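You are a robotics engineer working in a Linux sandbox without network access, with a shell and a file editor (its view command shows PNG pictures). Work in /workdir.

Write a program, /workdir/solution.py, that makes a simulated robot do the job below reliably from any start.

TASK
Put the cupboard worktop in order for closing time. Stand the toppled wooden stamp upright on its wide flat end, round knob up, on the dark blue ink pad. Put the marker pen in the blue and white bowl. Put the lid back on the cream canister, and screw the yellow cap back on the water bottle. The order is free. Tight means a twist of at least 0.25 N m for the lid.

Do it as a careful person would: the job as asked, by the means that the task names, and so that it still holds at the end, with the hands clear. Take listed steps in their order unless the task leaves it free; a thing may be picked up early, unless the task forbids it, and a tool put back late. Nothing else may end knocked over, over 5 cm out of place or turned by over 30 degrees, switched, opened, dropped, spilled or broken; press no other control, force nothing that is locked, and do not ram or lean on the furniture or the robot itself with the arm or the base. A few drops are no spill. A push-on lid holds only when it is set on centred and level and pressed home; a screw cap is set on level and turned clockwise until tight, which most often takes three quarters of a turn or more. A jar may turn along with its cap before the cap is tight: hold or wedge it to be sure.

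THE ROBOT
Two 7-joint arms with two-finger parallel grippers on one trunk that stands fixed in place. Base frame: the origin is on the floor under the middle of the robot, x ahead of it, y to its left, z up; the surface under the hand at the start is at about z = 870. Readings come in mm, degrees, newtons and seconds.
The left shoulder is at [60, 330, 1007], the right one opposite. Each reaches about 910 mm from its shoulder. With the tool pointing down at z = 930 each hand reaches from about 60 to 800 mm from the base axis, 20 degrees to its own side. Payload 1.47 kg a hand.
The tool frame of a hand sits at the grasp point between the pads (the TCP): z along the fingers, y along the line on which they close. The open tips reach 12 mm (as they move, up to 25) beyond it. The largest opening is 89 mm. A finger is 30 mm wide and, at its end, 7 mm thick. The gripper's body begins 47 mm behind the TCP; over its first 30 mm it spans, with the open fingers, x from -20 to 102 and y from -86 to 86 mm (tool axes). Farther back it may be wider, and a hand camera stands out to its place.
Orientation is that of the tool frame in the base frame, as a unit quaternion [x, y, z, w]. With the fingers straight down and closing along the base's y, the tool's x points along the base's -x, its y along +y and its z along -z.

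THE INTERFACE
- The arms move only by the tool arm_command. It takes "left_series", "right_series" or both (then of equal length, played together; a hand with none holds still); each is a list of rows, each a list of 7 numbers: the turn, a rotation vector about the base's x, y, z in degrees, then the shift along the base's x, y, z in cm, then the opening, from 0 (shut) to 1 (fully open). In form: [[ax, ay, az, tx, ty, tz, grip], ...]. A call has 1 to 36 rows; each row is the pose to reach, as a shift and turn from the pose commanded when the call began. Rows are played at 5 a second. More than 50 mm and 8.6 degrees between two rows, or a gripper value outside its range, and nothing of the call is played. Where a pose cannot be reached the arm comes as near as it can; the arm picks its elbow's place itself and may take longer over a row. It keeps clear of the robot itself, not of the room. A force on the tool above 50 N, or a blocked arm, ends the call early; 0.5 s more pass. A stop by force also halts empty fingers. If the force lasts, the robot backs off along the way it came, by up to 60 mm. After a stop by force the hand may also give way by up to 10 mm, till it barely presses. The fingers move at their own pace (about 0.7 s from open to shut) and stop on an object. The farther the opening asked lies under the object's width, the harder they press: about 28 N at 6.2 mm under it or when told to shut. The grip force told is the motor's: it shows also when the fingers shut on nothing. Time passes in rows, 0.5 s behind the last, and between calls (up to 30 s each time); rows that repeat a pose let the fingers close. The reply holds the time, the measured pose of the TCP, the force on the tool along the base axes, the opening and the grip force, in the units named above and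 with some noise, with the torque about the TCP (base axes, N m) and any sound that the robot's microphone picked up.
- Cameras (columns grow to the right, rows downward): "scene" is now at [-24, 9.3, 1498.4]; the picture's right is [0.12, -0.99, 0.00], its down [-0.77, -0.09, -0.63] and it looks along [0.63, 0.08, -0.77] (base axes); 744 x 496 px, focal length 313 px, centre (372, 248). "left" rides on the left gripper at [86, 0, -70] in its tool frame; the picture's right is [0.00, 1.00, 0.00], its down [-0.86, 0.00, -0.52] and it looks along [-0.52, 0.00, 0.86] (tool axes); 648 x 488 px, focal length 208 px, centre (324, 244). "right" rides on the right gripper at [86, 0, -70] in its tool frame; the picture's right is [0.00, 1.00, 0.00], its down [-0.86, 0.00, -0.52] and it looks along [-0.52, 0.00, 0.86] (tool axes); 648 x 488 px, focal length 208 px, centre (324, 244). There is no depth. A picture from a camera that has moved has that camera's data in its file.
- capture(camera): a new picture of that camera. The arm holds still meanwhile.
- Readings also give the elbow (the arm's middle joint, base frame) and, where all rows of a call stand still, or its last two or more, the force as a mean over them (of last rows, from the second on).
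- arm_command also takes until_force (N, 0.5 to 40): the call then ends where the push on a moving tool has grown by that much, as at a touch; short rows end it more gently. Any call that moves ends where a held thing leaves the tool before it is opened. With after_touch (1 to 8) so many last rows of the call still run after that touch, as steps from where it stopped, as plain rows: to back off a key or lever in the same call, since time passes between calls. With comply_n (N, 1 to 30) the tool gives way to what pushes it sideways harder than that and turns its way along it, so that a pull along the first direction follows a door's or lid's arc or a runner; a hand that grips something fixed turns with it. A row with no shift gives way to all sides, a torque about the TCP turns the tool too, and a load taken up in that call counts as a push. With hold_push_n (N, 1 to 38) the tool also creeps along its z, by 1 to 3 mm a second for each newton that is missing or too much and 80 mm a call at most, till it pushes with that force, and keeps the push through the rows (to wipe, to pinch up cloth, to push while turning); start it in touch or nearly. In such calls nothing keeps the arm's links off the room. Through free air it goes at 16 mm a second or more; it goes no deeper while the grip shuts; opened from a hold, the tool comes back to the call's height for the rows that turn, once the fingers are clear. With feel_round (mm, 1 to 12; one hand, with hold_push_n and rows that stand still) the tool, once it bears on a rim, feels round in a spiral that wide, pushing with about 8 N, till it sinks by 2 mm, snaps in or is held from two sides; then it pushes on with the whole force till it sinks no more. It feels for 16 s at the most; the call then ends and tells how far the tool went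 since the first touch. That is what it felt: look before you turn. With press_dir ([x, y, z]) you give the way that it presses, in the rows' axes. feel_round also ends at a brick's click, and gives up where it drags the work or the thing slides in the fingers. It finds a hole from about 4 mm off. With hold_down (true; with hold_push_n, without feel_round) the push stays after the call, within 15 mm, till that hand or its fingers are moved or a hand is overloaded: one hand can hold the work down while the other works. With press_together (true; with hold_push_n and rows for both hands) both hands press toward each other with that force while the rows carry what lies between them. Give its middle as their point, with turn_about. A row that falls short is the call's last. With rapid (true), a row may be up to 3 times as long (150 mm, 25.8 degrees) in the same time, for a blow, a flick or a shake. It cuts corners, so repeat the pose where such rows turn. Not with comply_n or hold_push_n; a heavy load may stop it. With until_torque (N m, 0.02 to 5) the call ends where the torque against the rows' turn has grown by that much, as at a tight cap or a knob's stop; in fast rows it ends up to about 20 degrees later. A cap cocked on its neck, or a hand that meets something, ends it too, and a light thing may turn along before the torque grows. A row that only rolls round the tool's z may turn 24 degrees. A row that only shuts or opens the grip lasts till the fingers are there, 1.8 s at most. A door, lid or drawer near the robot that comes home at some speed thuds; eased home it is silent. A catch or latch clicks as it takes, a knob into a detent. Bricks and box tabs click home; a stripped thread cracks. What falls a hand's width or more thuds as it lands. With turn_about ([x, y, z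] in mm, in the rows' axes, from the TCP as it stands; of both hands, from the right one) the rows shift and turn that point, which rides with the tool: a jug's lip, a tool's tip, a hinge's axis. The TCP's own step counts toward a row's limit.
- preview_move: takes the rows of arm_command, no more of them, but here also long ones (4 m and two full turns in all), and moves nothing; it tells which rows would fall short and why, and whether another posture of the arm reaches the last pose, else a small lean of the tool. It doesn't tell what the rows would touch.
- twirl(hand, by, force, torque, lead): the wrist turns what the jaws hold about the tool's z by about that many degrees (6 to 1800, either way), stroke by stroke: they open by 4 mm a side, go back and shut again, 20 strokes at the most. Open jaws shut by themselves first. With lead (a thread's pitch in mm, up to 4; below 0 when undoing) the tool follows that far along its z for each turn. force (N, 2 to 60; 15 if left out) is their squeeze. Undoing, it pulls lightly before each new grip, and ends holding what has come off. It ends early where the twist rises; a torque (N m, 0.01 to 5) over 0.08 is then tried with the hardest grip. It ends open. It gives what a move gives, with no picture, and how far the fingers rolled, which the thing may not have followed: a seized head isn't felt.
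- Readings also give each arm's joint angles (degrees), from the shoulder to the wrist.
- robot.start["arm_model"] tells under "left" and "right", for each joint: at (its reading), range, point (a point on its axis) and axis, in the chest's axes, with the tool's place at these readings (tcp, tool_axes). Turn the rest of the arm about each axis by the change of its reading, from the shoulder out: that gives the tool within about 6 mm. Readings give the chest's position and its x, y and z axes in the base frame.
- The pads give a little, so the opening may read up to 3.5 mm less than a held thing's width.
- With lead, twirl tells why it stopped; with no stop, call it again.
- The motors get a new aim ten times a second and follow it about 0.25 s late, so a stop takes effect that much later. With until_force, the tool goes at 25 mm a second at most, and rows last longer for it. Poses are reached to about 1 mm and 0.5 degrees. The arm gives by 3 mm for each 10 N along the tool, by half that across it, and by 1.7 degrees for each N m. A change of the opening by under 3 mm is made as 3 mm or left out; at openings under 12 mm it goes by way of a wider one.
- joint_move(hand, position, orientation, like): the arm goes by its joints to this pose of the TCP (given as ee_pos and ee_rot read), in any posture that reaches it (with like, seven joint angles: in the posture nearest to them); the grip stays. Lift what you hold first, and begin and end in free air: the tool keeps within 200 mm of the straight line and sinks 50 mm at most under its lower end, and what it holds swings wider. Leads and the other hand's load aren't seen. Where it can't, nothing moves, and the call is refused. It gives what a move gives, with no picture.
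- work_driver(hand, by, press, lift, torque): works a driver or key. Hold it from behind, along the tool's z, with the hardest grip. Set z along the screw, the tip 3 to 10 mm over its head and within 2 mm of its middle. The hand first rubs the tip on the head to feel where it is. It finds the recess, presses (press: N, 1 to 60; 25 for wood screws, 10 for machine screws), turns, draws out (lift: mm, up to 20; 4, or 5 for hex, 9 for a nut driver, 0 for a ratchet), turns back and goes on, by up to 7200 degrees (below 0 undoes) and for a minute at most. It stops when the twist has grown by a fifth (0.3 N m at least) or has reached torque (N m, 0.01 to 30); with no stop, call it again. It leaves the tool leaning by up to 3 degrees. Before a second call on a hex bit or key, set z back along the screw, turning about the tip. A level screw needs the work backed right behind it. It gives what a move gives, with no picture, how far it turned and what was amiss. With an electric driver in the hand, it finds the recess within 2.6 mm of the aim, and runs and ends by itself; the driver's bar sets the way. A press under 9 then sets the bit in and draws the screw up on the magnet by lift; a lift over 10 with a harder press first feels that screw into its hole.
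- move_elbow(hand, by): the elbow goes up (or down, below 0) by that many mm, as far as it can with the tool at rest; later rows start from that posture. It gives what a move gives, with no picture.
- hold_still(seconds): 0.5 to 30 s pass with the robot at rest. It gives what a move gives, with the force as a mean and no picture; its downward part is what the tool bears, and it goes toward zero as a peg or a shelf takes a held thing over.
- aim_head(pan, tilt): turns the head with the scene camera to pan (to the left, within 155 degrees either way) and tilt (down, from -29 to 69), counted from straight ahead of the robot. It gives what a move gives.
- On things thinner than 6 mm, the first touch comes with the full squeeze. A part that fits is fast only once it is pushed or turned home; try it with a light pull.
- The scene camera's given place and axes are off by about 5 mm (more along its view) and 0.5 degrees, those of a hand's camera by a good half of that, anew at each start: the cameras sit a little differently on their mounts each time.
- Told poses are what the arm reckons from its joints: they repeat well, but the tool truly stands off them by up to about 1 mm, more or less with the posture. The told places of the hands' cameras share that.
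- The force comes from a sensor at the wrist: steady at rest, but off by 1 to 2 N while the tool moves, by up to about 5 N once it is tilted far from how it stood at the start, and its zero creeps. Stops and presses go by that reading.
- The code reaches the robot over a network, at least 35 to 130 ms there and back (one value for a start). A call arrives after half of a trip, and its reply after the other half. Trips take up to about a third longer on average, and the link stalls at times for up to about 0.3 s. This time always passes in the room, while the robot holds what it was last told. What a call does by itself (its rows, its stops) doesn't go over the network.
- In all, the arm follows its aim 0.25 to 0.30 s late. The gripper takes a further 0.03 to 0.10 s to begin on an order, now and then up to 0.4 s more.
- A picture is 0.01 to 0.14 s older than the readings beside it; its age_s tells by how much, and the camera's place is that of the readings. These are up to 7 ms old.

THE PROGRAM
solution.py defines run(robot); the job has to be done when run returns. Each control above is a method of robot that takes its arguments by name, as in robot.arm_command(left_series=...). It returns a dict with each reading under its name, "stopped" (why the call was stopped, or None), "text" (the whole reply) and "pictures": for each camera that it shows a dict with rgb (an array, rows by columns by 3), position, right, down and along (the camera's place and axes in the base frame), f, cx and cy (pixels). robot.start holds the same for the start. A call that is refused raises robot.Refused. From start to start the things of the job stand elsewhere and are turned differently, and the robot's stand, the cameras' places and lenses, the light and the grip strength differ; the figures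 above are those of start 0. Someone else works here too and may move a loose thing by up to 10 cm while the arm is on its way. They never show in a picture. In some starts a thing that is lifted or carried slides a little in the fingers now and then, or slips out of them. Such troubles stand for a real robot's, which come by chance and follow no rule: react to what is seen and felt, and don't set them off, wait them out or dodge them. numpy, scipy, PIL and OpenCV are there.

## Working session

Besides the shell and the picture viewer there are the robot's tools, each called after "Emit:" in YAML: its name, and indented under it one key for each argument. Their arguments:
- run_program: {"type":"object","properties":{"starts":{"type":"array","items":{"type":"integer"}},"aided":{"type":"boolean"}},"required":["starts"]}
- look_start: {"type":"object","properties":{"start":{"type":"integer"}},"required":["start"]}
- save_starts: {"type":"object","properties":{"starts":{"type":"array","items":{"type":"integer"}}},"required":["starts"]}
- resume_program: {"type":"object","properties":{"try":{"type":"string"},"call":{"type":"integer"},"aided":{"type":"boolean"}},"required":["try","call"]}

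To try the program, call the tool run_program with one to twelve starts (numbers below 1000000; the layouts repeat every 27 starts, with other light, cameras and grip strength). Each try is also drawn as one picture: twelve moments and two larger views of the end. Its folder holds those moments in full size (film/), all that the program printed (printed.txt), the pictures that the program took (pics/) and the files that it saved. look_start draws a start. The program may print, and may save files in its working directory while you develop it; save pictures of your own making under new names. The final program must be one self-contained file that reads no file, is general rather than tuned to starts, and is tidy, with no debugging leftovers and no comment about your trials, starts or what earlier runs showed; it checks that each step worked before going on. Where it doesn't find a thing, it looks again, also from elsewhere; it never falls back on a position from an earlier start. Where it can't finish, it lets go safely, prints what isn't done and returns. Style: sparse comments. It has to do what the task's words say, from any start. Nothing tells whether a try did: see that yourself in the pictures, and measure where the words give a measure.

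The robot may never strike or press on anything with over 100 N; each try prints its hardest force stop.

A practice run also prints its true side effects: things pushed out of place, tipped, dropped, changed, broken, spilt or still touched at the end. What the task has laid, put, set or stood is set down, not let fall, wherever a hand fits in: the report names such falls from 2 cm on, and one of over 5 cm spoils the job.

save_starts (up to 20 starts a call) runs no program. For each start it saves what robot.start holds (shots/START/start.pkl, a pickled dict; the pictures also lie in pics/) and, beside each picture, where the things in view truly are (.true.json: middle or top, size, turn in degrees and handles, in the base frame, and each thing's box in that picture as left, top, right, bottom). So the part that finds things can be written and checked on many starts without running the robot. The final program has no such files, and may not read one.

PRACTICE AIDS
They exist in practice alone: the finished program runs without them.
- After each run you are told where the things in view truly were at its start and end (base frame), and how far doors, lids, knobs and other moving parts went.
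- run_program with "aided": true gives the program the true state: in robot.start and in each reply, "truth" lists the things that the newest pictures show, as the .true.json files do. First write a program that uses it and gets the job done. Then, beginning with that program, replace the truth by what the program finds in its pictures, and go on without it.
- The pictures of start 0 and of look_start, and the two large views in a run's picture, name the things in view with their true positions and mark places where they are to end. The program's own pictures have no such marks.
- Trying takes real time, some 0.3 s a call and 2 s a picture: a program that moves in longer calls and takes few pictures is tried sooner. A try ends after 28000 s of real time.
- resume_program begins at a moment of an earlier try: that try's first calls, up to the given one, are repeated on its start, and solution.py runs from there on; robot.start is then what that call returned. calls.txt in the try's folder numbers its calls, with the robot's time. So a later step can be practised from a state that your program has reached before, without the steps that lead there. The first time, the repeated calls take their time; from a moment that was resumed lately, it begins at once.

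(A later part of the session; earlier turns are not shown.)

```bash
cd /workdir && ls src dev && wc -l src/*.py && cat dev/build.sh && cat src/10_head.py src/20_things.py
```

```text
dev:
ba.py
base.py
build.sh
cc.py
cs.py
cu.py
cv.py
e1.py
e2.py
e3.py
ed.py
ehead.py
fg.py
geo.py
hollow.py
kin.py
lay.py
log.py
lq.py
lv.py
mkcases.py
mkres.py
mont.py
mv.py
ortho.py
pb.py
pp.sh
pr.py
pt.py
pv.py
rc.py
rect.py
rg.py
ring.py
rl.py
rs.py
sl.py
st.py
summ.py
sv.py
tl.sh
unused.py
vl.py
vt.py
x1.py
x2.py
x3.py
x4.py
x5.py

src:
10_head.py
20_things.py
30_vision.py
40_arm.py
45_plan.py
48_tasks.py
50_worker.py
60_jobs.py
  112 src/10_head.py
  132 src/20_things.py
  252 src/30_vision.py
  143 src/40_arm.py
  187 src/45_plan.py
  231 src/48_tasks.py
  336 src/50_worker.py
  355 src/60_jobs.py
 1748 total
#!/bin/bash
# usage: build.sh [extra files...]
cd /workdir
python3 - "$@" <<'P'
import glob,sys
parts=[open(f).read().strip('\n') for f in sorted(glob.glob('src/*.py'))]
open('solution.py','w').write('\n\n\n'.join(parts)+'\n'+''.join(open(f).read() for f in sys.argv[1:]))
P
python3 -c "import ast;ast.parse(open('/workdir/solution.py').read())" && wc -l solution.py
"""Tidy the worktop: cap on the bottle, lid on the canister, pen in the bowl, stamp on the pad.

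Lengths are in mm and angles in degrees, in the base frame unless named otherwise.
"""
from collections import namedtuple
from copy import copy
from functools import partial
from itertools import combinations_with_replacement, product

import cv2
import numpy as np
from scipy.optimize import least_squares
from scipy.spatial.transform import Rotation

HANDS = ("left", "right")
OTHER = {"left": "right", "right": "left"}
SIDE = {"left": 1.0, "right": -1.0}
TOP = 870.0
SPAN = 88.9
EX, EY, EZ = np.eye(3)
DOWN = np.diag([-1.0, 1.0, -1.0])


class Trouble(Exception):
    """A step did not work as it should."""


class NoWay(Trouble):
    """A thing cannot be brought to its place from where it lies."""


# ---------------------------------------------------------------- geometry

def spin(vector):
    return Rotation.from_rotvec(vector, degrees=True).as_matrix()


def turn_between(a, b):
    return Rotation.from_matrix(b @ np.swapaxes(a, -1, -2)).as_rotvec(degrees=True)


def heading(angle):
    return np.array([np.cos(np.radians(angle)), np.sin(np.radians(angle)), 0.0])


def bearing(vector):
    return np.degrees(np.arctan2(vector[1], vector[0]))


def wrap(angle):
    return (angle + 180.0) % 360.0 - 180.0


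def ramp(x, low, high):
    return np.clip((x - low) / (high - low), 0.0, 1.0)


def apart(a, b):
    return float(np.hypot(a[0] - b[0], a[1] - b[1]))


def at_height(p, z):
    return np.array([p[0], p[1], z], float)


class Pose(namedtuple("Pose", "p R")):
    def __call__(self, points):
        return np.asarray(points, float) @ self.R.T + self.p

    def __matmul__(self, other):
        return Pose(self(other.p), self.R @ other.R)

    def inverse(self):
        return Pose(-self.p @ self.R, self.R.T)

    def shifted(self, by):
        return Pose(self.p + by, self.R)

    def upright(self, z):
        return Pose(at_height(self.p, z), spin(EZ * bearing(self.R[:, 0])))

    def near(self, other, distance, angle):
        return np.linalg.norm(self.p - other.p) < distance and np.linalg.norm(turn_between(self.R, other.R)) < angle

    @property
    def lean(self):
        return np.degrees(np.arccos(np.clip(self.R[2, 2], -1.0, 1.0)))


def backed(pose, by):
    return pose.shifted(-by * pose.R[:, 2])


def tip_depth(opening):
    """How far the fingertips reach beyond the TCP at this opening."""
    return np.sqrt(55.0 ** 2 - (opening / 2 - 9.0) ** 2) - 30.0


def lathe(profile, n=48):
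    angles = np.arange(n) * 360.0 / n
    return np.array([heading(a) * r + EZ * z for r, z in profile for a in angles])


def lattice(xs, ys, zs):
    return np.array(list(product(xs, ys, zs)), float)


def outward(points):
    flat = points * [1, 1, 0]
    return flat / np.linalg.norm(flat, axis=1, keepdims=True)


# ---------------------------------------------------------------- the things

# A cue is a set of points that show a colour (or lack it, with sign -1); an outline is a convex
# part whose edge is looked for. A rest is a way in which the thing can lie on a flat top.
Cue = namedtuple("Cue", "colour points sign normals", defaults=(1, None))
Outline = namedtuple("Outline", "colour points")
Kind = namedtuple("Kind", "cues outlines symmetry rests solids")

STANDING = Pose(np.zeros(3), np.eye(3))
CAP_R, CAP_H = 15.6, 12.8
BOTTLE_R, BOTTLE_WAIST, BOTTLE_H, RING_H, CAP_SEAT = 32.0, 60.0, 213.0, 199.4, 203.0
CANISTER_R, CANISTER_H = 53.0, 135.0
LID_R, LID_H, LID_CROWN, LID_SEAT = 56.0, 44.0, 25.0, 122.0
PAD_H = 13.0
PEN_R, PEN_HALF = 9.0, 67.5
BOWL_R, BOWL_H = 75.0, 68.0
BOWL_INSIDE = np.array([(0, 11), (28, 12), (42, 20), (55, 32), (65, 47), (72, 68)], float)
KNOB = np.array([0.0, 0.0, 61.0])
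HOMES = {"cap": "bottle", "lid": "canister", "pen": "bowl", "stamp": "pad"}
WANTED = {"cap": "tight on the bottle", "lid": "on the canister", "pen": "in the bowl", "stamp": "standing on the pad"}


def disc(radius, z):
    return np.vstack([lathe([(radius, z)], 14), lathe([(radius / 2, z)], 6)])


def wall(colour, profile, sink=0.0):
    points = lathe(profile, 20)
    return Cue(colour, points, 1, outward(points) - EZ * sink)


def faces(colour, parts):
    return Cue(colour, np.vstack([points for _, points in parts]), 1,
               np.vstack([np.tile(normal, (len(points), 1)) for normal, points in parts]))


def label(angles, heights):
    """Points on the oval body of the spray bottle."""
    return np.array([heading(a) * [55, 29, 0] + EZ * z for a in angles for z in heights])


def along_x(points):
    return points[:, [2, 0, 1]]


KINDS = {
    "cap": Kind(
        [Cue("yellow", disc(11, 12)), Cue("yellow", lathe([(25, 7)], 16), -1)],
        [Outline("yellow", lathe([(CAP_R, 0), (CAP_R, 11.6), (14.8, CAP_H)]))],
        0, [STANDING], [("post", CAP_R, 0, CAP_H)]),
    "bottle": Kind(
        [wall("trace", [(15, RING_H)], -0.3), Cue("warm", lathe([(29, RING_H)], 16), -1),
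         Cue("water", lathe([(12, 112), (12, 126), (10, 140)], 5)),
         Cue("warm", lathe([(14, 70), (14, 105)], 5), -1)],
        [Outline("gold", lathe([(15.7, RING_H - 2.1), (15.7, RING_H + 2.1)]))],
        0, [STANDING], [("post", BOTTLE_R, 0, 150), ("post", 25, 150, 175), ("post", 17, 175, 218)]),
    "canister": Kind(
        [Cue("inside", disc(44, CANISTER_H)), Cue("inside", lathe([(61, CANISTER_H)], 20), -1)],
        [Outline("inside", lathe([(51.3, CANISTER_H - 1.2)]))],
        0, [STANDING], [("post", CANISTER_R, 0, CANISTER_H)]),
    "lid": Kind(
        [Cue("cream", lathe([(46, 20), (34, 22)], 12)), Cue("wood", disc(5, 39))],
        [Outline("cream", lathe([(54.9, -0.5), (55, 14.5), (53.3, 18), (49.3, 20.6)])),
         Outline("wood", lathe([(8.6, 34.6), (11.1, 38.6), (8.6, 42.6)], 24))],
        0, [STANDING], [("post", LID_R, 0, LID_CROWN), ("post", 11, LID_CROWN, LID_H)]),
    "pad": Kind(
        [Cue("navy", lattice((-43, -22, 0, 22, 43), (-28, -10, 10, 28), [PAD_H])),
         Cue("navy", np.vstack([lattice((-40, -20, 0, 20, 40), (-44, 44), [8]),
                                lattice((-59, 59), (-26, -9, 9, 26), [8])]), -1)],
        [Outline("navy", lattice((-49.1, 49.1), (-34, 34), (1.5, 10)))],
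        180, [STANDING], [("box", (-50, -35, 0), (50, 35, PAD_H))]),
    "bowl": Kind(
        [wall("blue", [(68, 48), (73, 60)], 0.6), Cue("ivory", disc(55, BOWL_H)),
         Cue("ivory", lathe([(88, BOWL_H)], 20), -1)],
        [Outline("ivory", lathe([(73, BOWL_H - 0.5)]))],
        0, [STANDING], [("shell", BOWL_INSIDE)]),
    "pen": Kind(
        [Cue("dark", lattice((23, 33, 43, 53, 62), (-4, 4), [0])),
         Cue("light", lattice((-54, -42, -30, -18, -6, 8), (-3, 3), [2])),
         Cue("dark", np.vstack([lattice((25, 42, 60), (-19, 19), [0]), [[80, 0, 0]]]), -1),
         Cue("light", lattice((-50, -25, 0), (-16, 16), [0]), -1)],
        [Outline("black", along_x(lathe([(9, 19), (9, 66)], 12))),
         Outline("black", along_x(lathe([(8.2, -67), (8.2, -59)], 12)))],
        360, [Pose(EZ * PEN_R, np.eye(3))], [("box", (-PEN_HALF, -9, -9), (PEN_HALF, 9, 9))]),
    "stamp": Kind(
        [Cue("wood", np.vstack([lattice((-9, 0, 9), [0], (52, 60)), lattice([0], [0], (26, 35, 44, 72))])),
         faces("grain", [(EZ, lattice((-26, -17, 17, 26), (-9, 9), [18]))]
               + [(s * EX, lattice([s * 31], (-8, 8), (7, 14))) for s in (-1, 1)]
               + [(s * EY, lattice((-28, -14, 14, 28), [s * 16], [16.5])) for s in (-1, 1)]),
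         Cue("wood", np.vstack([lattice((-24, 24), [0], (48, 62, 76)), lattice((-12, 12), [0], [90]),
                                lattice((-40, 40), [0], (5, 15))]), -1)],
        [Outline("wood", lattice((-30.8, 30.8), (-15.5, 15.5), (14.6, 17.6))),
         Outline("wood", lathe([(7.3, 37), (14.7, 57), (15.3, 63), (13.6, 69), (7.8, 74.5), (1, 77)], 16))],
        360, [Pose(EZ * 16, spin(EX * 90)), STANDING, Pose(EZ * 31, spin(EY * 104))],
        [("box", (-31, -16, 0), (31, 16, 18)), ("box", (-15, -15, 18), (15, 15, 78))]),
    "foot": Kind([], [], 0, [], [("box", (-31, -16, 0), (31, 16, 18))]),
    "spray": Kind(
        [Cue("leafy", lattice((-7, 7), [0], (214, 224))),
         Cue("leafy", np.array([(-38, 0, 212), (-39, 0, 224), (-47, 0, 260), (0, 0, 219)])),
         faces("leafy", [(heading(a), label([a], (16, 38, 60, 88))) for a in (-130, -110, -90, -70, -50)]),
         Cue("green", np.vstack([label((-115, -90, -65), (112, -10)), lattice((-64, 64), [0], (30, 70))]), -1)],
        [Outline("green", lathe([(16.5, 210), (16.5, 229)], 16)),
         Outline("green", lattice((-55, -40), (-8, 8), (252, 269))),
         *(Outline("green", label((a, a + 29), (8, 98))) for a in (-148, -119, -90, -61))],
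        360, [STANDING],
        [("box", (-57, -20, 0), (57, 20, 130)), ("box", (-42, -31, 0), (42, 31, 130)),
         ("box", (-44, -25, 130), (44, 25, 200)), ("box", (-60, -20, 200), (60, 20, 273))]),
    "roll": Kind(
        [Cue("wrapper", lattice((-80, -55, -28, 0, 28, 55, 80), (-14, 0, 14), [28])),
         faces("green", [(np.array([0, y, z - 26]) / 26, lattice((-60, -30, 0, 30, 60), [y], [z]))
                         for y, z in ((13, 48), (20, 42), (25, 33))]),
         Cue("green", lattice((-60, -30, 0, 30, 60), (0, -10), [51]), -1),
         Cue("wrapper", np.vstack([lattice((-60, 0, 60), (-44, 44), [28]), lattice((-110, 110), [0], [28])]), -1)],
        [Outline("wrapper", np.vstack([along_x(lathe([(25.5, -73), (25.5, 73)], 16)) + EZ * 26.5,
                                       lattice((-94, 94), (-25, 25), [26])]))],
        360, [STANDING], [("box", (-84, -27, 0), (84, 27, 55)), ("box", (-97, -27, 0), (97, 27, 36))]),
    "fingers": Kind(
        [], [Outline("black", np.vstack([lattice((-15.4, 14), [side * 44.95], (11.8, -18)),
                                         lattice([14], [side * 52.7], (11.8, 2))])) for side in (-1, 1)], 0, [], []),
}


def over_pad(points, pad):
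    return np.all(np.abs(pad.inverse()(points)[:, :2]) < (52, 37), 1)


def propped(stamp, pad):
    """The pose of a stamp on its side, with those of its three ends raised that lie over the pad."""
    ends = stamp([(-26, 0, 9), (26, 0, 9), KNOB])
    rise = TOP + 16 + PAD_H * over_pad(ends, pad) - ends[:, 2]
    ahead, aside, up = np.linalg.solve(np.c_[(ends - stamp.p)[:, :2], np.ones(3)], rise)
    return Pose(stamp.p + EZ * up, spin(np.degrees([aside, -ahead, 0])) @ stamp.R)
```

```bash
cd /workdir && cat src/30_vision.py
```

```text
# ---------------------------------------------------------------- vision

def colour_layers(rgb):
    """Soft masks of the colours that matter, balanced on the grey top and walls."""
    image = cv2.GaussianBlur(np.asarray(rgb, np.float32), (0, 0), 0.7)
    grey = image[::4, ::4].reshape(-1, 3) + 1.0
    grey = grey[(grey.mean(1) > 45) & (grey.mean(1) < 220)]
    tint = np.log(grey / grey.mean(1, keepdims=True))
    cast = np.median(tint, 0)
    for width in (0.06, 0.03, 0.02):
        near = np.abs(tint - cast).max(1) < width
        cast = np.median(tint[near], 0) if near.any() else cast
    image = image / (np.exp(cast) * np.median(grey.mean(1))).astype(np.float32)
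    log = np.log(image + 0.06)
    red, blue, shine = log[..., 0] - log[..., 1], log[..., 2] - log[..., 1], image.mean(2)
    small = cv2.resize(np.clip(shine * 100, 0, 255).astype(np.uint8), None, fx=0.25, fy=0.25)
    around = cv2.resize(cv2.medianBlur(small, 21), shine.shape[::-1]).astype(np.float32) / 100
    contrast = shine / (around + 0.01)
    plain = ramp(np.hypot(red, blue), 0.22, 0.12)
    green = ramp(red, -0.15, -0.35) * ramp(blue, -0.1, -0.3)
    dark = ramp(contrast, 0.7, 0.42) * plain
    hue = ramp(red, -0.08, 0.0) * ramp(-blue - 2.0 * red, -0.03, 0.05)
    yellow = ramp(blue, -0.11, -0.42) * hue
    wood = ramp(red, 0.04, 0.11) * ramp(red - blue, 0.09, 0.22) * ramp(2.6 * red + blue, 0.0, 0.08)
    return {
        "yellow": yellow,
        "gold": ramp(blue, -0.02, -0.24) * hue,
        "trace": cv2.blur(cv2.dilate(yellow, np.ones((3, 3))), (3, 3)),
        "warm": ramp(blue, -0.16, -0.3),
        "water": 0.15 + 0.85 * ramp(blue - red, 0.02, 0.09) * ramp(blue, 0.3, 0.2) * ramp(blue, -0.06, -0.02),
        "leafy": cv2.dilate(green, np.ones((5, 5))),
        "wood": wood,
        "grain": 0.15 + 0.85 * cv2.dilate(wood, np.ones((3, 3))),
        "navy": ramp(blue, 0.13, 0.3) * ramp(red, -0.4, -0.25),
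        "blue": ramp(blue, 0.15, 0.35) * ramp(red, -0.12, -0.32),
        "cream": ramp(blue, -0.04, -0.095) * ramp(blue, -0.27, -0.19) * ramp(shine, 0.3, 0.45),
        "ivory": ramp(cv2.GaussianBlur(blue, (0, 0), 0.8), -0.012, -0.052) * ramp(blue, -0.27, -0.19),
        "inside": np.maximum(ramp(blue, -0.15, -0.26) * ramp(red, 0.04, 0.1) * ramp(shine, 0.95, 0.7),
                             ramp(shine, 0.25, 0.15)),
        "light": ramp(contrast, 0.95, 1.25) * plain,
        "wrapper": np.maximum(green, dark),
        "green": green,
        "dark": dark,
        "black": 2.0 - 2.0 * np.minimum(shine, 1.5),
    }


def sample(image, uv, border=0.0):
    flat = np.nan_to_num(uv.reshape(-1, 2), nan=-9.0).clip(-9, 9999).astype(np.float32) - 0.5
    count = len(flat)
    grid = np.resize(flat, (-(-count // 1000), 1000, 2))
    values = cv2.remap(image, grid, None, cv2.INTER_LINEAR, borderValue=border)
    return values.ravel()[:count].reshape(uv.shape[:-1])


class View:
    """A picture with its camera; `mount` corrects the camera's told place (shift, turn)."""

    def __init__(self, camera, picture, mount):
        self.camera, self.mount, self.focal = camera, mount, picture["f"]
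        self.centre = np.array([picture["cx"], picture["cy"]])
        axes = np.array([picture["right"], picture["down"], picture["along"]], float).T
        self.told = Pose(np.array(picture["position"], float), Rotation.from_matrix(axes).as_matrix())
        self.layers = colour_layers(picture["rgb"])
        self.free = np.ones(picture["rgb"].shape[:2], np.float32)

    def hiding(self, parts):
        """The same view, but for what these convex sets of points cover."""
        hidden = np.zeros(self.free.shape, np.uint8)
        for part in parts:
            uv = self.pixels(part)
            uv = uv[np.isfinite(uv[:, 0])].clip(-3000, 3000)
            if len(uv) > 2:
                cv2.fillConvexPoly(hidden, cv2.convexHull(uv.astype(np.int32)), 1)
        view = copy(self)
        view.free = self.free * (1 - cv2.dilate(hidden, np.ones((9, 9), np.uint8)))
        return view

    def eye(self, mount=None):
        mount = self.mount if mount is None else mount
        return self.told @ Pose(mount[:3], spin(mount[3:]))

    def pixels(self, points, mount=None):
        eye = self.eye(mount)
        local = (points - eye.p) @ eye.R
        depth = np.where(local[..., 2:] > 5, local[..., 2:], np.nan)
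        return self.centre + self.focal * local[..., :2] / depth


def support(cues, places, turns, views):
    """How well each view bears out each pose, from 0 to 1; NaN where it does not show the place."""
    table = np.ones((len(views), len(places)))
    for cue in cues:
        points = places[:, None] + cue.points @ np.swapaxes(turns, 1, 2)
        for row, view in zip(table, views):
            uv = view.pixels(points)
            wanted = np.ones(points.shape[:2])
            if cue.normals is not None:
                ray = view.eye().p - points
                facing = np.sum(ray * (cue.normals @ np.swapaxes(turns, 1, 2)), 2)
                wanted = (facing > 0.1 * np.linalg.norm(ray, axis=2)) * 1.0
            weight = wanted * sample(view.free, uv)
            share = np.sum(weight * sample(view.layers[cue.colour], uv), 1) / (weight.sum(1) + 1e-6)
            share = share if cue.sign > 0 else (1.0 - share) ** 2
            row *= np.where(weight.sum(1) > 0.5 * wanted.sum(1), share, np.where(wanted.any(1), np.nan, 0.35))
    return table


def agreement(table):
    """The views' joint support, the best counting most as glare or other things may spoil some; and their weight."""
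    ranked = -np.sort(-np.sqrt(table), 0)
    weights = 0.62 ** np.arange(len(table))[:, None] * np.isfinite(ranked)
    return np.nansum(ranked * weights, 0) / (0.5 + 0.5 * np.maximum(weights.sum(0), 1)), weights.sum(0)


def score(name, pose, views):
    value, seen = agreement(support(KINDS[name].cues, pose.p[None], pose.R[None], views))
    return float(value[0] * (0.5 + 0.5 / max(seen[0], 1))), bool(seen[0])


def search(name, views, area, floor, room):
    """For each of its rests, the best pose of a thing at height `floor` in the free room of area (x0, x1, y0, y1)."""
    kind = KINDS[name]
    step = 4.0 if kind.symmetry == 0 else 7.0
    grid = lattice(np.arange(area[0], area[1], step), np.arange(area[2], area[3], step), [floor])
    yaws = np.arange(0, max(kind.symmetry, 1), 15.0)
    found = []
    for rest in kind.rests:
        first = kind.cues[0]
        anchor = rest(first.points.mean(0))
        spots = grid + EZ * anchor[2]
        if kind.symmetry == 0:
            hint = support([first._replace(points=first.points[::2], normals=None)],
                           grid + rest.p, rest.R[None], views)
        else:
            blot = Cue(first.colour, lathe([(5, 0)], 5))
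            hint = support([blot], spots, np.eye(3)[None], views)
        hint = agreement(hint)[0]
        order = np.argsort(-hint)[:6000 if kind.symmetry == 0 else 1500]
        spots = spots[order[hint[order] > 0.15]]
        spots = spots[room.gap(spots * [1, 1, 0] + EZ * (floor + 6), 0) > 2]
        if not len(spots):
            continue

        def rate(spots, yaws):
            turns = spin(yaws[:, None] * EZ)
            places = spots + turns @ (rest.p - anchor)
            return agreement(support(kind.cues, places, turns @ rest.R, views))[0], places, turns @ rest.R

        tried, angles = np.repeat(spots, len(yaws), 0), np.tile(yaws, len(spots))
        values, peaks = rate(tried, angles)[0], []
        for _ in range(4):
            best = np.argmax(values)
            spot, yaw = tried[best], angles[best]
            for size in (3.0, 1.5):
                steps = lattice(*[np.arange(-2, 3) * size] * 2, np.arange(-2, 3) * size * 1.5 * bool(kind.symmetry))
                fine, places, turns = rate(spot + steps * [1, 1, 0], yaw + steps[:, 2])
                k = np.argmax(fine)
                spot, yaw = spot + steps[k] * [1, 1, 0], yaw + steps[k, 2]
            peaks.append((fine[k], Pose(places[k], turns[k])))
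            values[np.linalg.norm(tried - tried[best], axis=1) < 20] = -1
        found.append(max(peaks, key=lambda peak: peak[0])[1])
    return found


def edges(name, outline, pose, view, reach):
    """Model points on the outline, their image normals, where the picture has that edge, and how many were sought."""
    uv = view.pixels(pose(outline.points))
    if not np.isfinite(uv).all():
        return None
    ring = cv2.convexHull(uv.astype(np.float32), returnPoints=False).ravel()
    ring = np.append(ring, ring[0])
    run = np.r_[0, np.cumsum(np.linalg.norm(np.diff(uv[ring], axis=0), axis=1))]
    count = int(np.clip(run[-1] / 3, 8, 60))
    marks = (np.arange(count) + 0.5) * run[-1] / count
    side = np.searchsorted(run, marks) - 1
    part = ((marks - run[side]) / np.diff(run)[side])[:, None]
    points = outline.points[ring[side]] * (1 - part) + outline.points[ring[side + 1]] * part
    tangent = uv[ring[side + 1]] - uv[ring[side]]
    normal = tangent[:, ::-1] * [1, -1] / np.linalg.norm(tangent, axis=1, keepdims=True)
    spot = view.pixels(pose(points))
    normal *= np.sign(np.sum(normal * (spot - uv.mean(0)), 1, keepdims=True))
    sought = sample(view.free, spot) > 0.99
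    for other in KINDS[name].outlines:
        if other is not outline and other.colour == outline.colour:
            hull = cv2.convexHull(np.nan_to_num(view.pixels(pose(other.points))).astype(np.float32))
            sought &= [cv2.pointPolygonTest(hull, tuple(p), True) < -2 for p in spot]
    reach = np.clip(reach * view.focal / np.linalg.norm(pose.p - view.told.p), 2.0, 25.0)
    offsets = np.arange(-reach - 1.5, reach + 1.6, 0.25)
    line = spot[:, None] + offsets[:, None] * normal[:, None]
    profile, clear = sample(view.layers[outline.colour], line), sample(view.free, line)
    drop = (profile[:, :-12] - profile[:, 12:]) * (np.minimum(clear[:, :-12], clear[:, 12:]) > 0.99)
    middle = offsets[6:-6]
    best = np.argmax(drop * (1 - 0.4 * (middle / reach) ** 2), 1)
    rows = np.arange(count)
    slope = np.maximum(-np.diff(profile, axis=1), 0)[rows[:, None], best[:, None] + np.arange(12)]
    offset = offsets[best] + 0.25 * (slope @ (np.arange(12) + 0.5)) / (slope.sum(1) + 1e-9)
    good = sought & (drop[rows, best] > 0.4)
    level = np.sum(normal * spot, 1) + offset
    return points[good], normal[good], level[good], sought.sum()


def fit(poses, views, slack=(40, 40, 0, 0, 0, 30), frame=None, cameras=(), reaches=(8, 4, 2)):
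    """Fits the things' outlines to the edges seen, and with them the mounts of the named cameras.

    slack says how far each part of a pose (shift, turn) may be off, about the thing's origin or in `frame`.
    Returns the poses and, for each, the share of its outline that was found in place.
    """
    names = list(poses)
    # The last unknown of each thing is by how many pixels blur makes it look fatter.
    slack = np.r_[slack, 0.9]
    free = [np.flatnonzero(slack * [1, 1, 1, 1, 1, bool(KINDS[n].symmetry), 1]) for n in names]
    cuts = np.cumsum([len(f) for f in free] + [6] * len(cameras))
    mounts = [next(v.mount for v in views if v.camera == c) for c in cameras]
    spread = np.concatenate([slack[f] for f in free] + [[3, 3, 3, 0.4, 0.4, 0.4]] * len(cameras))
    x = np.concatenate([np.zeros(len(f)) for f in free] + mounts)

    def unpack(x):
        pieces, moved, fat = np.split(x, cuts[:-1]), {}, {}
        for name, index, piece in zip(names, free, pieces):
            change = np.zeros(7)
            change[index] = piece
            pivot = frame or STANDING.shifted(poses[name].p)
            moved[name] = pivot @ Pose(change[:3], spin(change[3:6])) @ pivot.inverse() @ poses[name]
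            fat[name] = change[6]
        return moved, fat, dict(zip(cameras, pieces[len(names):]))

    def misses(x):
        moved, fat, mount = unpack(x)
        return [np.sum(normal * view.pixels(moved[name](points), mount.get(view.camera)), 1) + fat[name] - level
                for name, view, (points, normal, level, _) in seen]

    def cost(x):
        miss = np.nan_to_num(np.concatenate(misses(x)))
        return np.r_[0.5 * miss / np.sqrt(1 + np.abs(miss) / soft), x / spread]

    for reach in reaches:
        moved, soft = unpack(x)[0], reach / 8
        seen = [(n, v, edges(n, o, moved[n], v, reach)) for n in names for v in views for o in KINDS[n].outlines]
        seen = [item for item in seen if item[2] is not None]
        if not seen:
            return poses, dict.fromkeys(names, 0.0)
        x = least_squares(cost, x, x_scale=np.minimum(spread, 3), max_nfev=12).x
        for mount, new in zip(mounts, unpack(x)[2].values()):
            mount[:] = new
    hits, total = dict.fromkeys(names, 0), dict.fromkeys(names, 1)
    for (name, _, found), miss in zip(seen, misses(x)):
        hits[name] += np.sum(np.abs(miss) < 1.2)
        total[name] += found[3]
    return unpack(x)[0], {n: hits[n] / total[n] for n in names}
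```

```bash
cd /workdir && cat src/40_arm.py src/45_plan.py
```

```text
# ---------------------------------------------------------------- the robot's body

def gripper_parts(opening):
    """Convex parts of a gripper in its tool frame, as its own camera sees them."""
    half, tip = opening / 2, tip_depth(opening)
    parts = [lattice((-30, 27), (-52, 52), (-48, -66))]
    for s in (-1, 1):
        pad = lattice((-15, 15), (s * half, s * (half + 8)), [tip])
        heel = lattice((-15, 15), (s * half, s * (half + 16)), [tip - 40])
        joint = lattice((-15, 15), (s * (half + 2), s * (half + 40)), [tip - 58])
        root = lattice((-15, 15), (s * 10, s * (half / 2 + 66)), [-80])
        parts += [np.vstack(pair) for pair in ((pad, heel), (heel, joint), (joint, root))]
    return parts


def finger_corners(opening):
    half = opening / 2
    return lattice((-15, 15), (-half - 7, -half, half, half + 7), [tip_depth(opening)])


def gripper_balls(opening):
    """Balls (x, y, z, radius) in the tool frame that cover a gripper; the fingertips come first."""
    half, tip = opening / 2, tip_depth(opening)
    rows = [(x, s * (half + 3.5), tip - 5, 5) for s in (-1, 1) for x in (-10, 0, 10)]
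    for s in (-1, 1):
        rows += [(-7, s * (half + 6), tip - 19, 9), (7, s * (half + 6), tip - 19, 9),
                 (0, s * (half + 9), tip - 38, 16), (0, s * (half + 26), tip - 60, 16),
                 (0, s * (half / 2 + 48), -76, 17), (0, s * 25, -72, 26), (0, s * 17, -106, 38)]
    rows += [(86, 0, -70, 24), (62, 0, -100, 18), (0, 0, -150, 43), (0, 0, -195, 46), (0, 0, -242, 48)]
    return np.array(rows, float)


def solid_distance(solid, points):
    if solid[0] == "box":
        return np.linalg.norm(np.maximum(np.maximum(solid[1] - points, points - solid[2]), 0), axis=-1)
    out, up = np.hypot(points[..., 0], points[..., 1]), points[..., 2]
    if solid[0] == "post":
        return np.hypot(np.maximum(out - solid[1], 0), np.maximum(np.maximum(solid[2] - up, up - solid[3]), 0))
    gaps = []
    for (r0, z0), (r1, z1) in zip(solid[1][:-1], solid[1][1:]):
        t = np.clip(((out - r0) * (r1 - r0) + (up - z0) * (z1 - z0)) / ((r1 - r0) ** 2 + (z1 - z0) ** 2), 0, 1)
        gaps.append(np.hypot(out - r0 - t * (r1 - r0), up - z0 - t * (z1 - z0)))
    return np.min(gaps, 0)


def cover(name):
    """Balls that cover a thing while it is carried."""
    if name == "lid":
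        return np.c_[lathe([(40, 14)], 8), np.full(8, 19.0)]
    if name == "pen":
        return np.c_[lattice(np.linspace(-59, 59, 8), [0], [0]), np.full(8, 10.0)]
    if name == "stamp":
        return np.array([(-17, 0, 12, 19), (17, 0, 12, 19), (0, 0, 61, 16)], float)
    return np.array([(0, 0, 10, CAP_R)])


class Room:
    """What an arm has to keep clear of."""

    def __init__(self, things, wall=np.inf, balls=np.zeros((0, 4))):
        self.things, self.wall, self.balls = things, wall, balls

    def gap(self, points, radii, skip=()):
        gap = np.minimum(self.wall - points[..., 0], 740 - np.abs(points[..., 1]))
        gap = np.minimum(gap, np.hypot(points[..., 0] + 70, points[..., 1]) - 90)
        for name, pose in self.things.items():
            near = np.linalg.norm(points - pose.p, axis=-1) < 400
            if name not in skip and near.any():
                local = pose.inverse()(points[near])
                gap[near] = np.min([gap[near]] + [solid_distance(s, local) for s in KINDS[name].solids], 0)
        flat, centres = points.reshape(-1, 3), self.balls[:, :3]
        squares = (flat ** 2).sum(1)[:, None] + (centres ** 2).sum(1) - 2 * flat @ centres.T
        others = (np.sqrt(np.maximum(squares, 0)) - self.balls[:, 3]).min(1, initial=999).reshape(gap.shape)
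        return np.minimum(gap, others - 8) - radii


class Arm:
    """Kinematics of one arm, for many postures at once."""

    def __init__(self, model, chest):
        self.home, self.limits = np.array(model["at"]), np.array(model["range"])
        self.points = chest(model["point"])
        self.axes = np.array(model["axis"]) @ chest.R.T
        self.axes /= np.linalg.norm(self.axes, axis=1, keepdims=True)
        self.tool = Pose(chest(model["tcp"]),
                         Rotation.from_matrix(chest.R @ np.array(model["tool_axes"]).T).as_matrix())
        self.cross = np.array([np.cross(axis, np.eye(3)).T for axis in self.axes])

    def chain(self, q):
        angles = np.radians(q - self.home)[..., None, None]
        turns = np.eye(3) + np.sin(angles) * self.cross + (1 - np.cos(angles)) * (self.cross @ self.cross)
        R, shift, points, axes = np.eye(3), np.zeros((len(q), 3)), [], []
        for i in range(7):
            points.append(R @ self.points[i] + shift)
            R = R @ turns[:, i]
            axes.append(R @ self.axes[i])
            shift = points[-1] - R @ self.points[i]
        return R @ self.tool.p + shift, R @ self.tool.R, np.stack(points, 1), np.stack(axes, 1)

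    def step(self, q, p, R, damping=4.0):
        """The smallest change of the joints toward a pose, as the controller makes it."""
        tcp, now, points, axes = self.chain(q)
        jacobian = np.concatenate([np.cross(axes, tcp[:, None] - points), 200 * axes], 2)
        error = np.c_[p - tcp, 200 * np.radians(turn_between(now, R))]
        square = np.swapaxes(jacobian, 1, 2) @ jacobian + damping * np.eye(6)
        return np.degrees(jacobian @ np.linalg.solve(square, error[..., None]))[..., 0], np.linalg.norm(error, axis=1)

    def postures(self, p, R, rng):
        """A posture for each pose, from scattered elbow-up guesses."""
        ahead = bearing((p - self.points[0]).T) * np.sign(self.axes[0, 2])
        q = rng.uniform([-40, -30, -45, 70, -150, 10, -170], [40, 30, 45, 150, 150, 110, 170], (len(p), 7))
        q[:, 0] += ahead
        for i in range(36):
            change = self.step(q, p, R, 2000.0 if i < 20 else 4.0)[0]
            q += change * np.minimum(1, 25 / (np.abs(change).max(1, keepdims=True) + 1e-9))
            q[:, 4::2] = wrap(q[:, 4::2])
            q[:, :4] = np.clip(q[:, :4], self.limits[:4, 0], self.limits[:4, 1])
        return q

    def reach(self, p, R):
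        """How far from the shoulder the wrist has to be at the least."""
        away = p - 247 * R[..., 2] - self.points[0]
        along = np.sum(away * R[..., 2], -1)
        return np.hypot(along, np.sqrt(np.maximum(np.sum(away ** 2, -1) - along ** 2, 0)) - 76)

    @staticmethod
    def links(points, axes):
        """Centres and radii of balls that cover the arm from its shoulder to its wrist."""
        shoulder, elbow, wrist = points[:, 1], points[:, 3], points[:, 4]
        line = axes[:, 4] * np.sum((wrist - elbow) * axes[:, 4], 1, keepdims=True)
        centres = [shoulder + (elbow - shoulder) * t for t in (0.0, 0.35, 0.7, 1.0)]
        centres += [wrist - line * t for t in (0.82, 0.62, 0.42, 0.22)]
        centres += [wrist + axes[:, 5] * d for d in (-30, 30)]
        return np.stack(centres, 1), np.array([80, 75, 72, 72, 56, 52, 52, 54, 48, 48], float)

    def balls(self, q, opening):
        tcp, R, points, axes = self.chain(np.array([q], float))
        centres, radii = self.links(points, axes)
        hand = gripper_balls(opening)
        base = [(*(self.points[0] - EZ * d), 66) for d in (80, 160)]
        return np.vstack([np.c_[centres[0], radii], np.c_[Pose(tcp[0], R[0])(hand[:, :3]), hand[:, 3]], base])


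# ---------------------------------------------------------------- planning

# A route is a list of tool poses, of which the first is approached from above. A task offers routes
# by (cost, key); its fingers stand at `opening`, or at `width` on the thing, and may come at what `touch`
# names. A plan's `lead` lists the poses up to the route; given a `posture`, the third is reached by the joints.
Load = namedtuple("Load", "name grasp width source", defaults=(None,))
Task = namedtuple("Task", "options route opening width touch load", defaults=(SPAN, SPAN, (), None))
Plan = namedtuple("Plan", "cost hand key lead posture final")
HIGH = TOP + 345.0


def without(task, key):
    return task._replace(options=[option for option in task.options if option[1] != key])


def stack(routes):
    return np.array([[w.p for w in r] for r in routes]), np.array([[w.R for w in r] for r in routes])


def subdivide(places, turns, size=30.0):
    """The poses along straight legs, each with the number of its leg, for many routes of equal length."""
    yield 0, places[:, 0], turns[:, 0]
    for i in range(places.shape[1] - 1):
        shift, turn = places[:, i + 1] - places[:, i], turn_between(turns[:, i], turns[:, i + 1])
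        count = int(np.ceil(max(np.linalg.norm(shift, axis=1).max() / size,
                                np.linalg.norm(turn, axis=1).max() * 2.5 / size)))
        for t in np.arange(1, count + 1) / max(count, 1):
            yield i, places[:, i] + shift * t, spin(turn * t) @ turns[:, i]


def hand_gap(room, task, p, R):
    """The room that is left round the gripper and its load; fingertips may come nearer."""
    def placed(points):
        return p[:, None] + points[:, :3] @ np.swapaxes(R, 1, 2)
    balls = gripper_balls(task.opening)
    points = placed(balls)
    gap = np.minimum(room.gap(points, balls[:, 3], task.touch), points[..., 2] - balls[:, 3] - TOP + 3)
    gap[:, :6] += 3
    gap = gap.min(1)
    if gap.min() < 20:
        corners = placed(np.vstack([finger_corners(task.opening), finger_corners(task.width)]))
        gap = np.minimum(gap, room.gap(corners, 0, task.touch).min(1) + 1)
    if task.load:
        balls = cover(task.load.name)
        points = placed(task.load.grasp(balls[:, :3]))
        gap = np.minimum(gap, room.gap(points, balls[:, 3], (*task.touch, "bowl")).min(1) + 3)
    return gap


def body_gap(arm, room, task, q):
    tcp, R, points, axes = arm.chain(q)
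    centres, radii = arm.links(points, axes)
    links = np.minimum(room.gap(centres[:, 3:], radii[3:]), centres[:, 3:, 2] - radii[3:] - TOP - 10).min(1)
    hand = tcp[:, None] + np.array([(0, 0, -20), (0, 0, -110), (86, 0, -70), (0, 0, -210)]) @ np.swapaxes(R, 1, 2)
    own = np.concatenate([centres[:, :3], centres[:, :1] - EZ * 110], 1)
    folded = np.linalg.norm(np.concatenate([hand, centres[:, -2:]], 1)[:, :, None] - own[:, None], axis=3)
    return np.minimum(np.minimum(links - 6, folded.min((1, 2)) - 138), hand_gap(room, task, tcp, R))


def tightness(gap):
    return np.where(gap < 2, np.inf, 60 * np.exp(-np.maximum(gap, 0) / 7))


def rehearse(arm, room, task, q, routes, leaving=None):
    """Follows routes from postures q: the cost of each (infinite if it fails) and its last posture.

    Given `leaving`, the fingers keep that opening for two legs, and the start may be a tight place.
    """
    places, turns = stack(routes)
    # A leg of about half a turn might be taken either way round.
    half_turn = (np.sum(turns[:, 1:] * turns[:, :-1], (2, 3)) < -0.96).any(1)
    cost, worst, ease = np.where(half_turn, np.inf, 0.0), np.full(len(q), 99.0), np.full(len(q), 99.0)
    alive, q = np.arange(len(q)), q.copy()
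    for count, (leg, p, R) in enumerate(subdivide(places, turns)):
        moved = 0
        for _ in range(3):
            change, error = arm.step(q[alive], p[alive], R[alive])
            q[alive] += change
            moved = moved + change
        early = leaving is not None and leg < 2
        gap = body_gap(arm, room, task._replace(opening=leaving, width=leaving) if early else task, q[alive])
        margin = np.minimum(q[alive] - arm.limits[:, 0], arm.limits[:, 1] - q[alive]).min(1)
        if count == 0:
            first_gap, first_margin = gap.min(), margin.min()
        if leaving is not None and count < 3:
            gap, margin = gap + max(0, 12 - first_gap), margin + max(0, 8 - first_margin)
        worst[alive], ease[alive] = np.minimum(worst[alive], gap), np.minimum(ease[alive], margin)
        cost[alive] += (0.006 * np.abs(moved).sum(1) + 0.02 * np.maximum(np.abs(moved).max(1) - 14, 0) ** 2
                        + 1.5 * np.exp(-np.maximum(gap, 0) / 12))
        failed = (gap < 2) | (margin < 3) | (error > 1.0)
        cost[alive[failed]] = np.inf
        alive = alive[~failed]
        if not len(alive):
            break
    twisted = 0.05 * np.abs(q[:, 2]) + 0.15 * np.maximum(np.abs(q[:, 1]) - 50, 0)
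    return cost + tightness(worst) + 25 * np.exp(-np.maximum(ease, 0) / 9) + twisted, q


def swing_cost(arm, room, task, start, goals):
    """The cost of going to each posture by the joints."""
    path = start + np.linspace(0, 1, 16)[:, None, None] * (goals - start)
    gap = body_gap(arm, room, task, path.reshape(-1, 7)).reshape(16, -1).min(0)
    tcp = arm.chain(path.reshape(-1, 7))[0].reshape(16, -1, 3)
    stray = np.linalg.norm(tcp - np.linspace(tcp[0], tcp[-1], 16), axis=2).max(0)
    sink = np.minimum(tcp[0, :, 2], tcp[-1, :, 2]) - tcp[..., 2].min(0)
    cost = tightness(gap - 8) + 0.012 * np.abs(goals - start).sum(1)
    return np.where((stray < 170) & (sink < 40), cost, np.inf)


def extremes(arm, room, task, routes):
    """The least room for the hand and the longest reach on each route."""
    gap, reach = np.full(len(routes), 99.0), np.zeros(len(routes))
    for _, p, R in subdivide(*stack(routes), size=20.0):
        gap, reach = np.minimum(gap, hand_gap(room, task, p, R)), np.maximum(reach, arm.reach(p, R))
    return gap, reach


def shortlist(arm, room, task):
    """The options whose routes are in reach and leave room for the hand, the best first."""
    routes = [task.route(key) for _, key in task.options]
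    if not routes:
        return []
    cost = np.array([c for c, _ in task.options], float)
    gap, reach = extremes(arm, room, task, routes)
    rank = cost + tightness(gap) + np.where(reach > 642, np.inf, 0.25 * np.maximum(reach - 590, 0))
    return [(rank[i], cost[i], task.options[i][1], routes[i]) for i in np.argsort(rank) if np.isfinite(rank[i])]


def aloft(arm, pose, z):
    """A pose lifted to height z, and drawn in toward the shoulder as far as the reach demands."""
    spots = at_height(pose.p, max(z, pose.p[2])) - np.arange(0, 300, 10)[:, None] * heading(
        bearing(pose.p - arm.points[0]))
    return Pose(spots[np.argmax(arm.reach(spots, pose.R) <= max(610, arm.reach(*pose)))], pose.R)


def way_up(arm, room, task, q, opening):
    """The best way from posture q up into free air: its three poses, its cost and its last posture."""
    here = Pose(*(part[0] for part in arm.chain(q[None])[:2]))
    exits = [(0, here), (8, aloft(arm, here, here.p[2] + 70)), (8, backed(here, 60)), (12, backed(here, 130))]
    tries = list(product(exits, (0, 100, 200)))
    ways = [[here, out, aloft(arm, out, HIGH - less)] for (_, out), less in tries]
    costs, finals = rehearse(arm, room, task, np.tile(q, (len(ways), 1)), ways, opening)
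    k = np.argmin(costs + [extra + less / 2 for (extra, _), less in tries])
    return ways[k], costs[k], finals[k]


def plan(hand, arm, room, task, q=None, opening=SPAN):
    """The best way from posture q to one of a task's routes, or None; without q, the best route."""
    rng = np.random.default_rng(0)
    listed, best = shortlist(arm, room, task), None
    if q is not None:
        (here, out, raised), rise, risen = way_up(arm, room, task, q, opening)
    for first in range(0, min(len(listed), 240), 24):
        batch = listed[first:first + 24]
        if best and batch[0][0] > best.cost - 15:
            break
        tries = [item for item in batch for _ in range(10)]
        ways = [way for *_, route in batch for way in [[aloft(arm, route[0], HIGH), *route]] * 10]
        places, turns = stack(ways)
        postures = arm.postures(places[:, 0], turns[:, 0], rng)
        costs, finals = rehearse(arm, room, task, postures, ways)
        costs += [item[1] for item in tries]
        fine = np.isfinite(costs)
        if q is not None and fine.any():
            costs[fine] += swing_cost(arm, room, task, risen, postures[fine])
            costs += rise / 3 + (40 if task.load else 4)
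        k = np.argmin(costs)
        lead = None if q is None else [out, raised, *ways[k][:2]]
        plans = [Plan(costs[k], hand, tries[k][2], lead, postures[k], finals[k])]
        if q is not None:
            tries, ways = list(product(batch, (0, 60, 130, 210, 300))), []
            for (*_, route), lift in tries:
                level = max(here.p[2], route[0].p[2])
                level = max(level, min(level + lift, HIGH + 40))
                ways.append([here, out, aloft(arm, out, level), aloft(arm, route[0], level), *route])
            costs, finals = rehearse(arm, room, task, np.tile(q, (len(ways), 1)), ways, opening)
            costs += [item[1] + lift * (0.02 if task.load else 0.005) for item, lift in tries]
            k = np.argmin(costs)
            plans.append(Plan(costs[k], hand, tries[k][0][2], ways[k][1:5], None, finals[k]))
        best = cheapest(plans + [best])
    return best


def cheapest(plans):
    return min((p for p in plans if p and np.isfinite(p.cost)), key=lambda p: p.cost, default=None)
```

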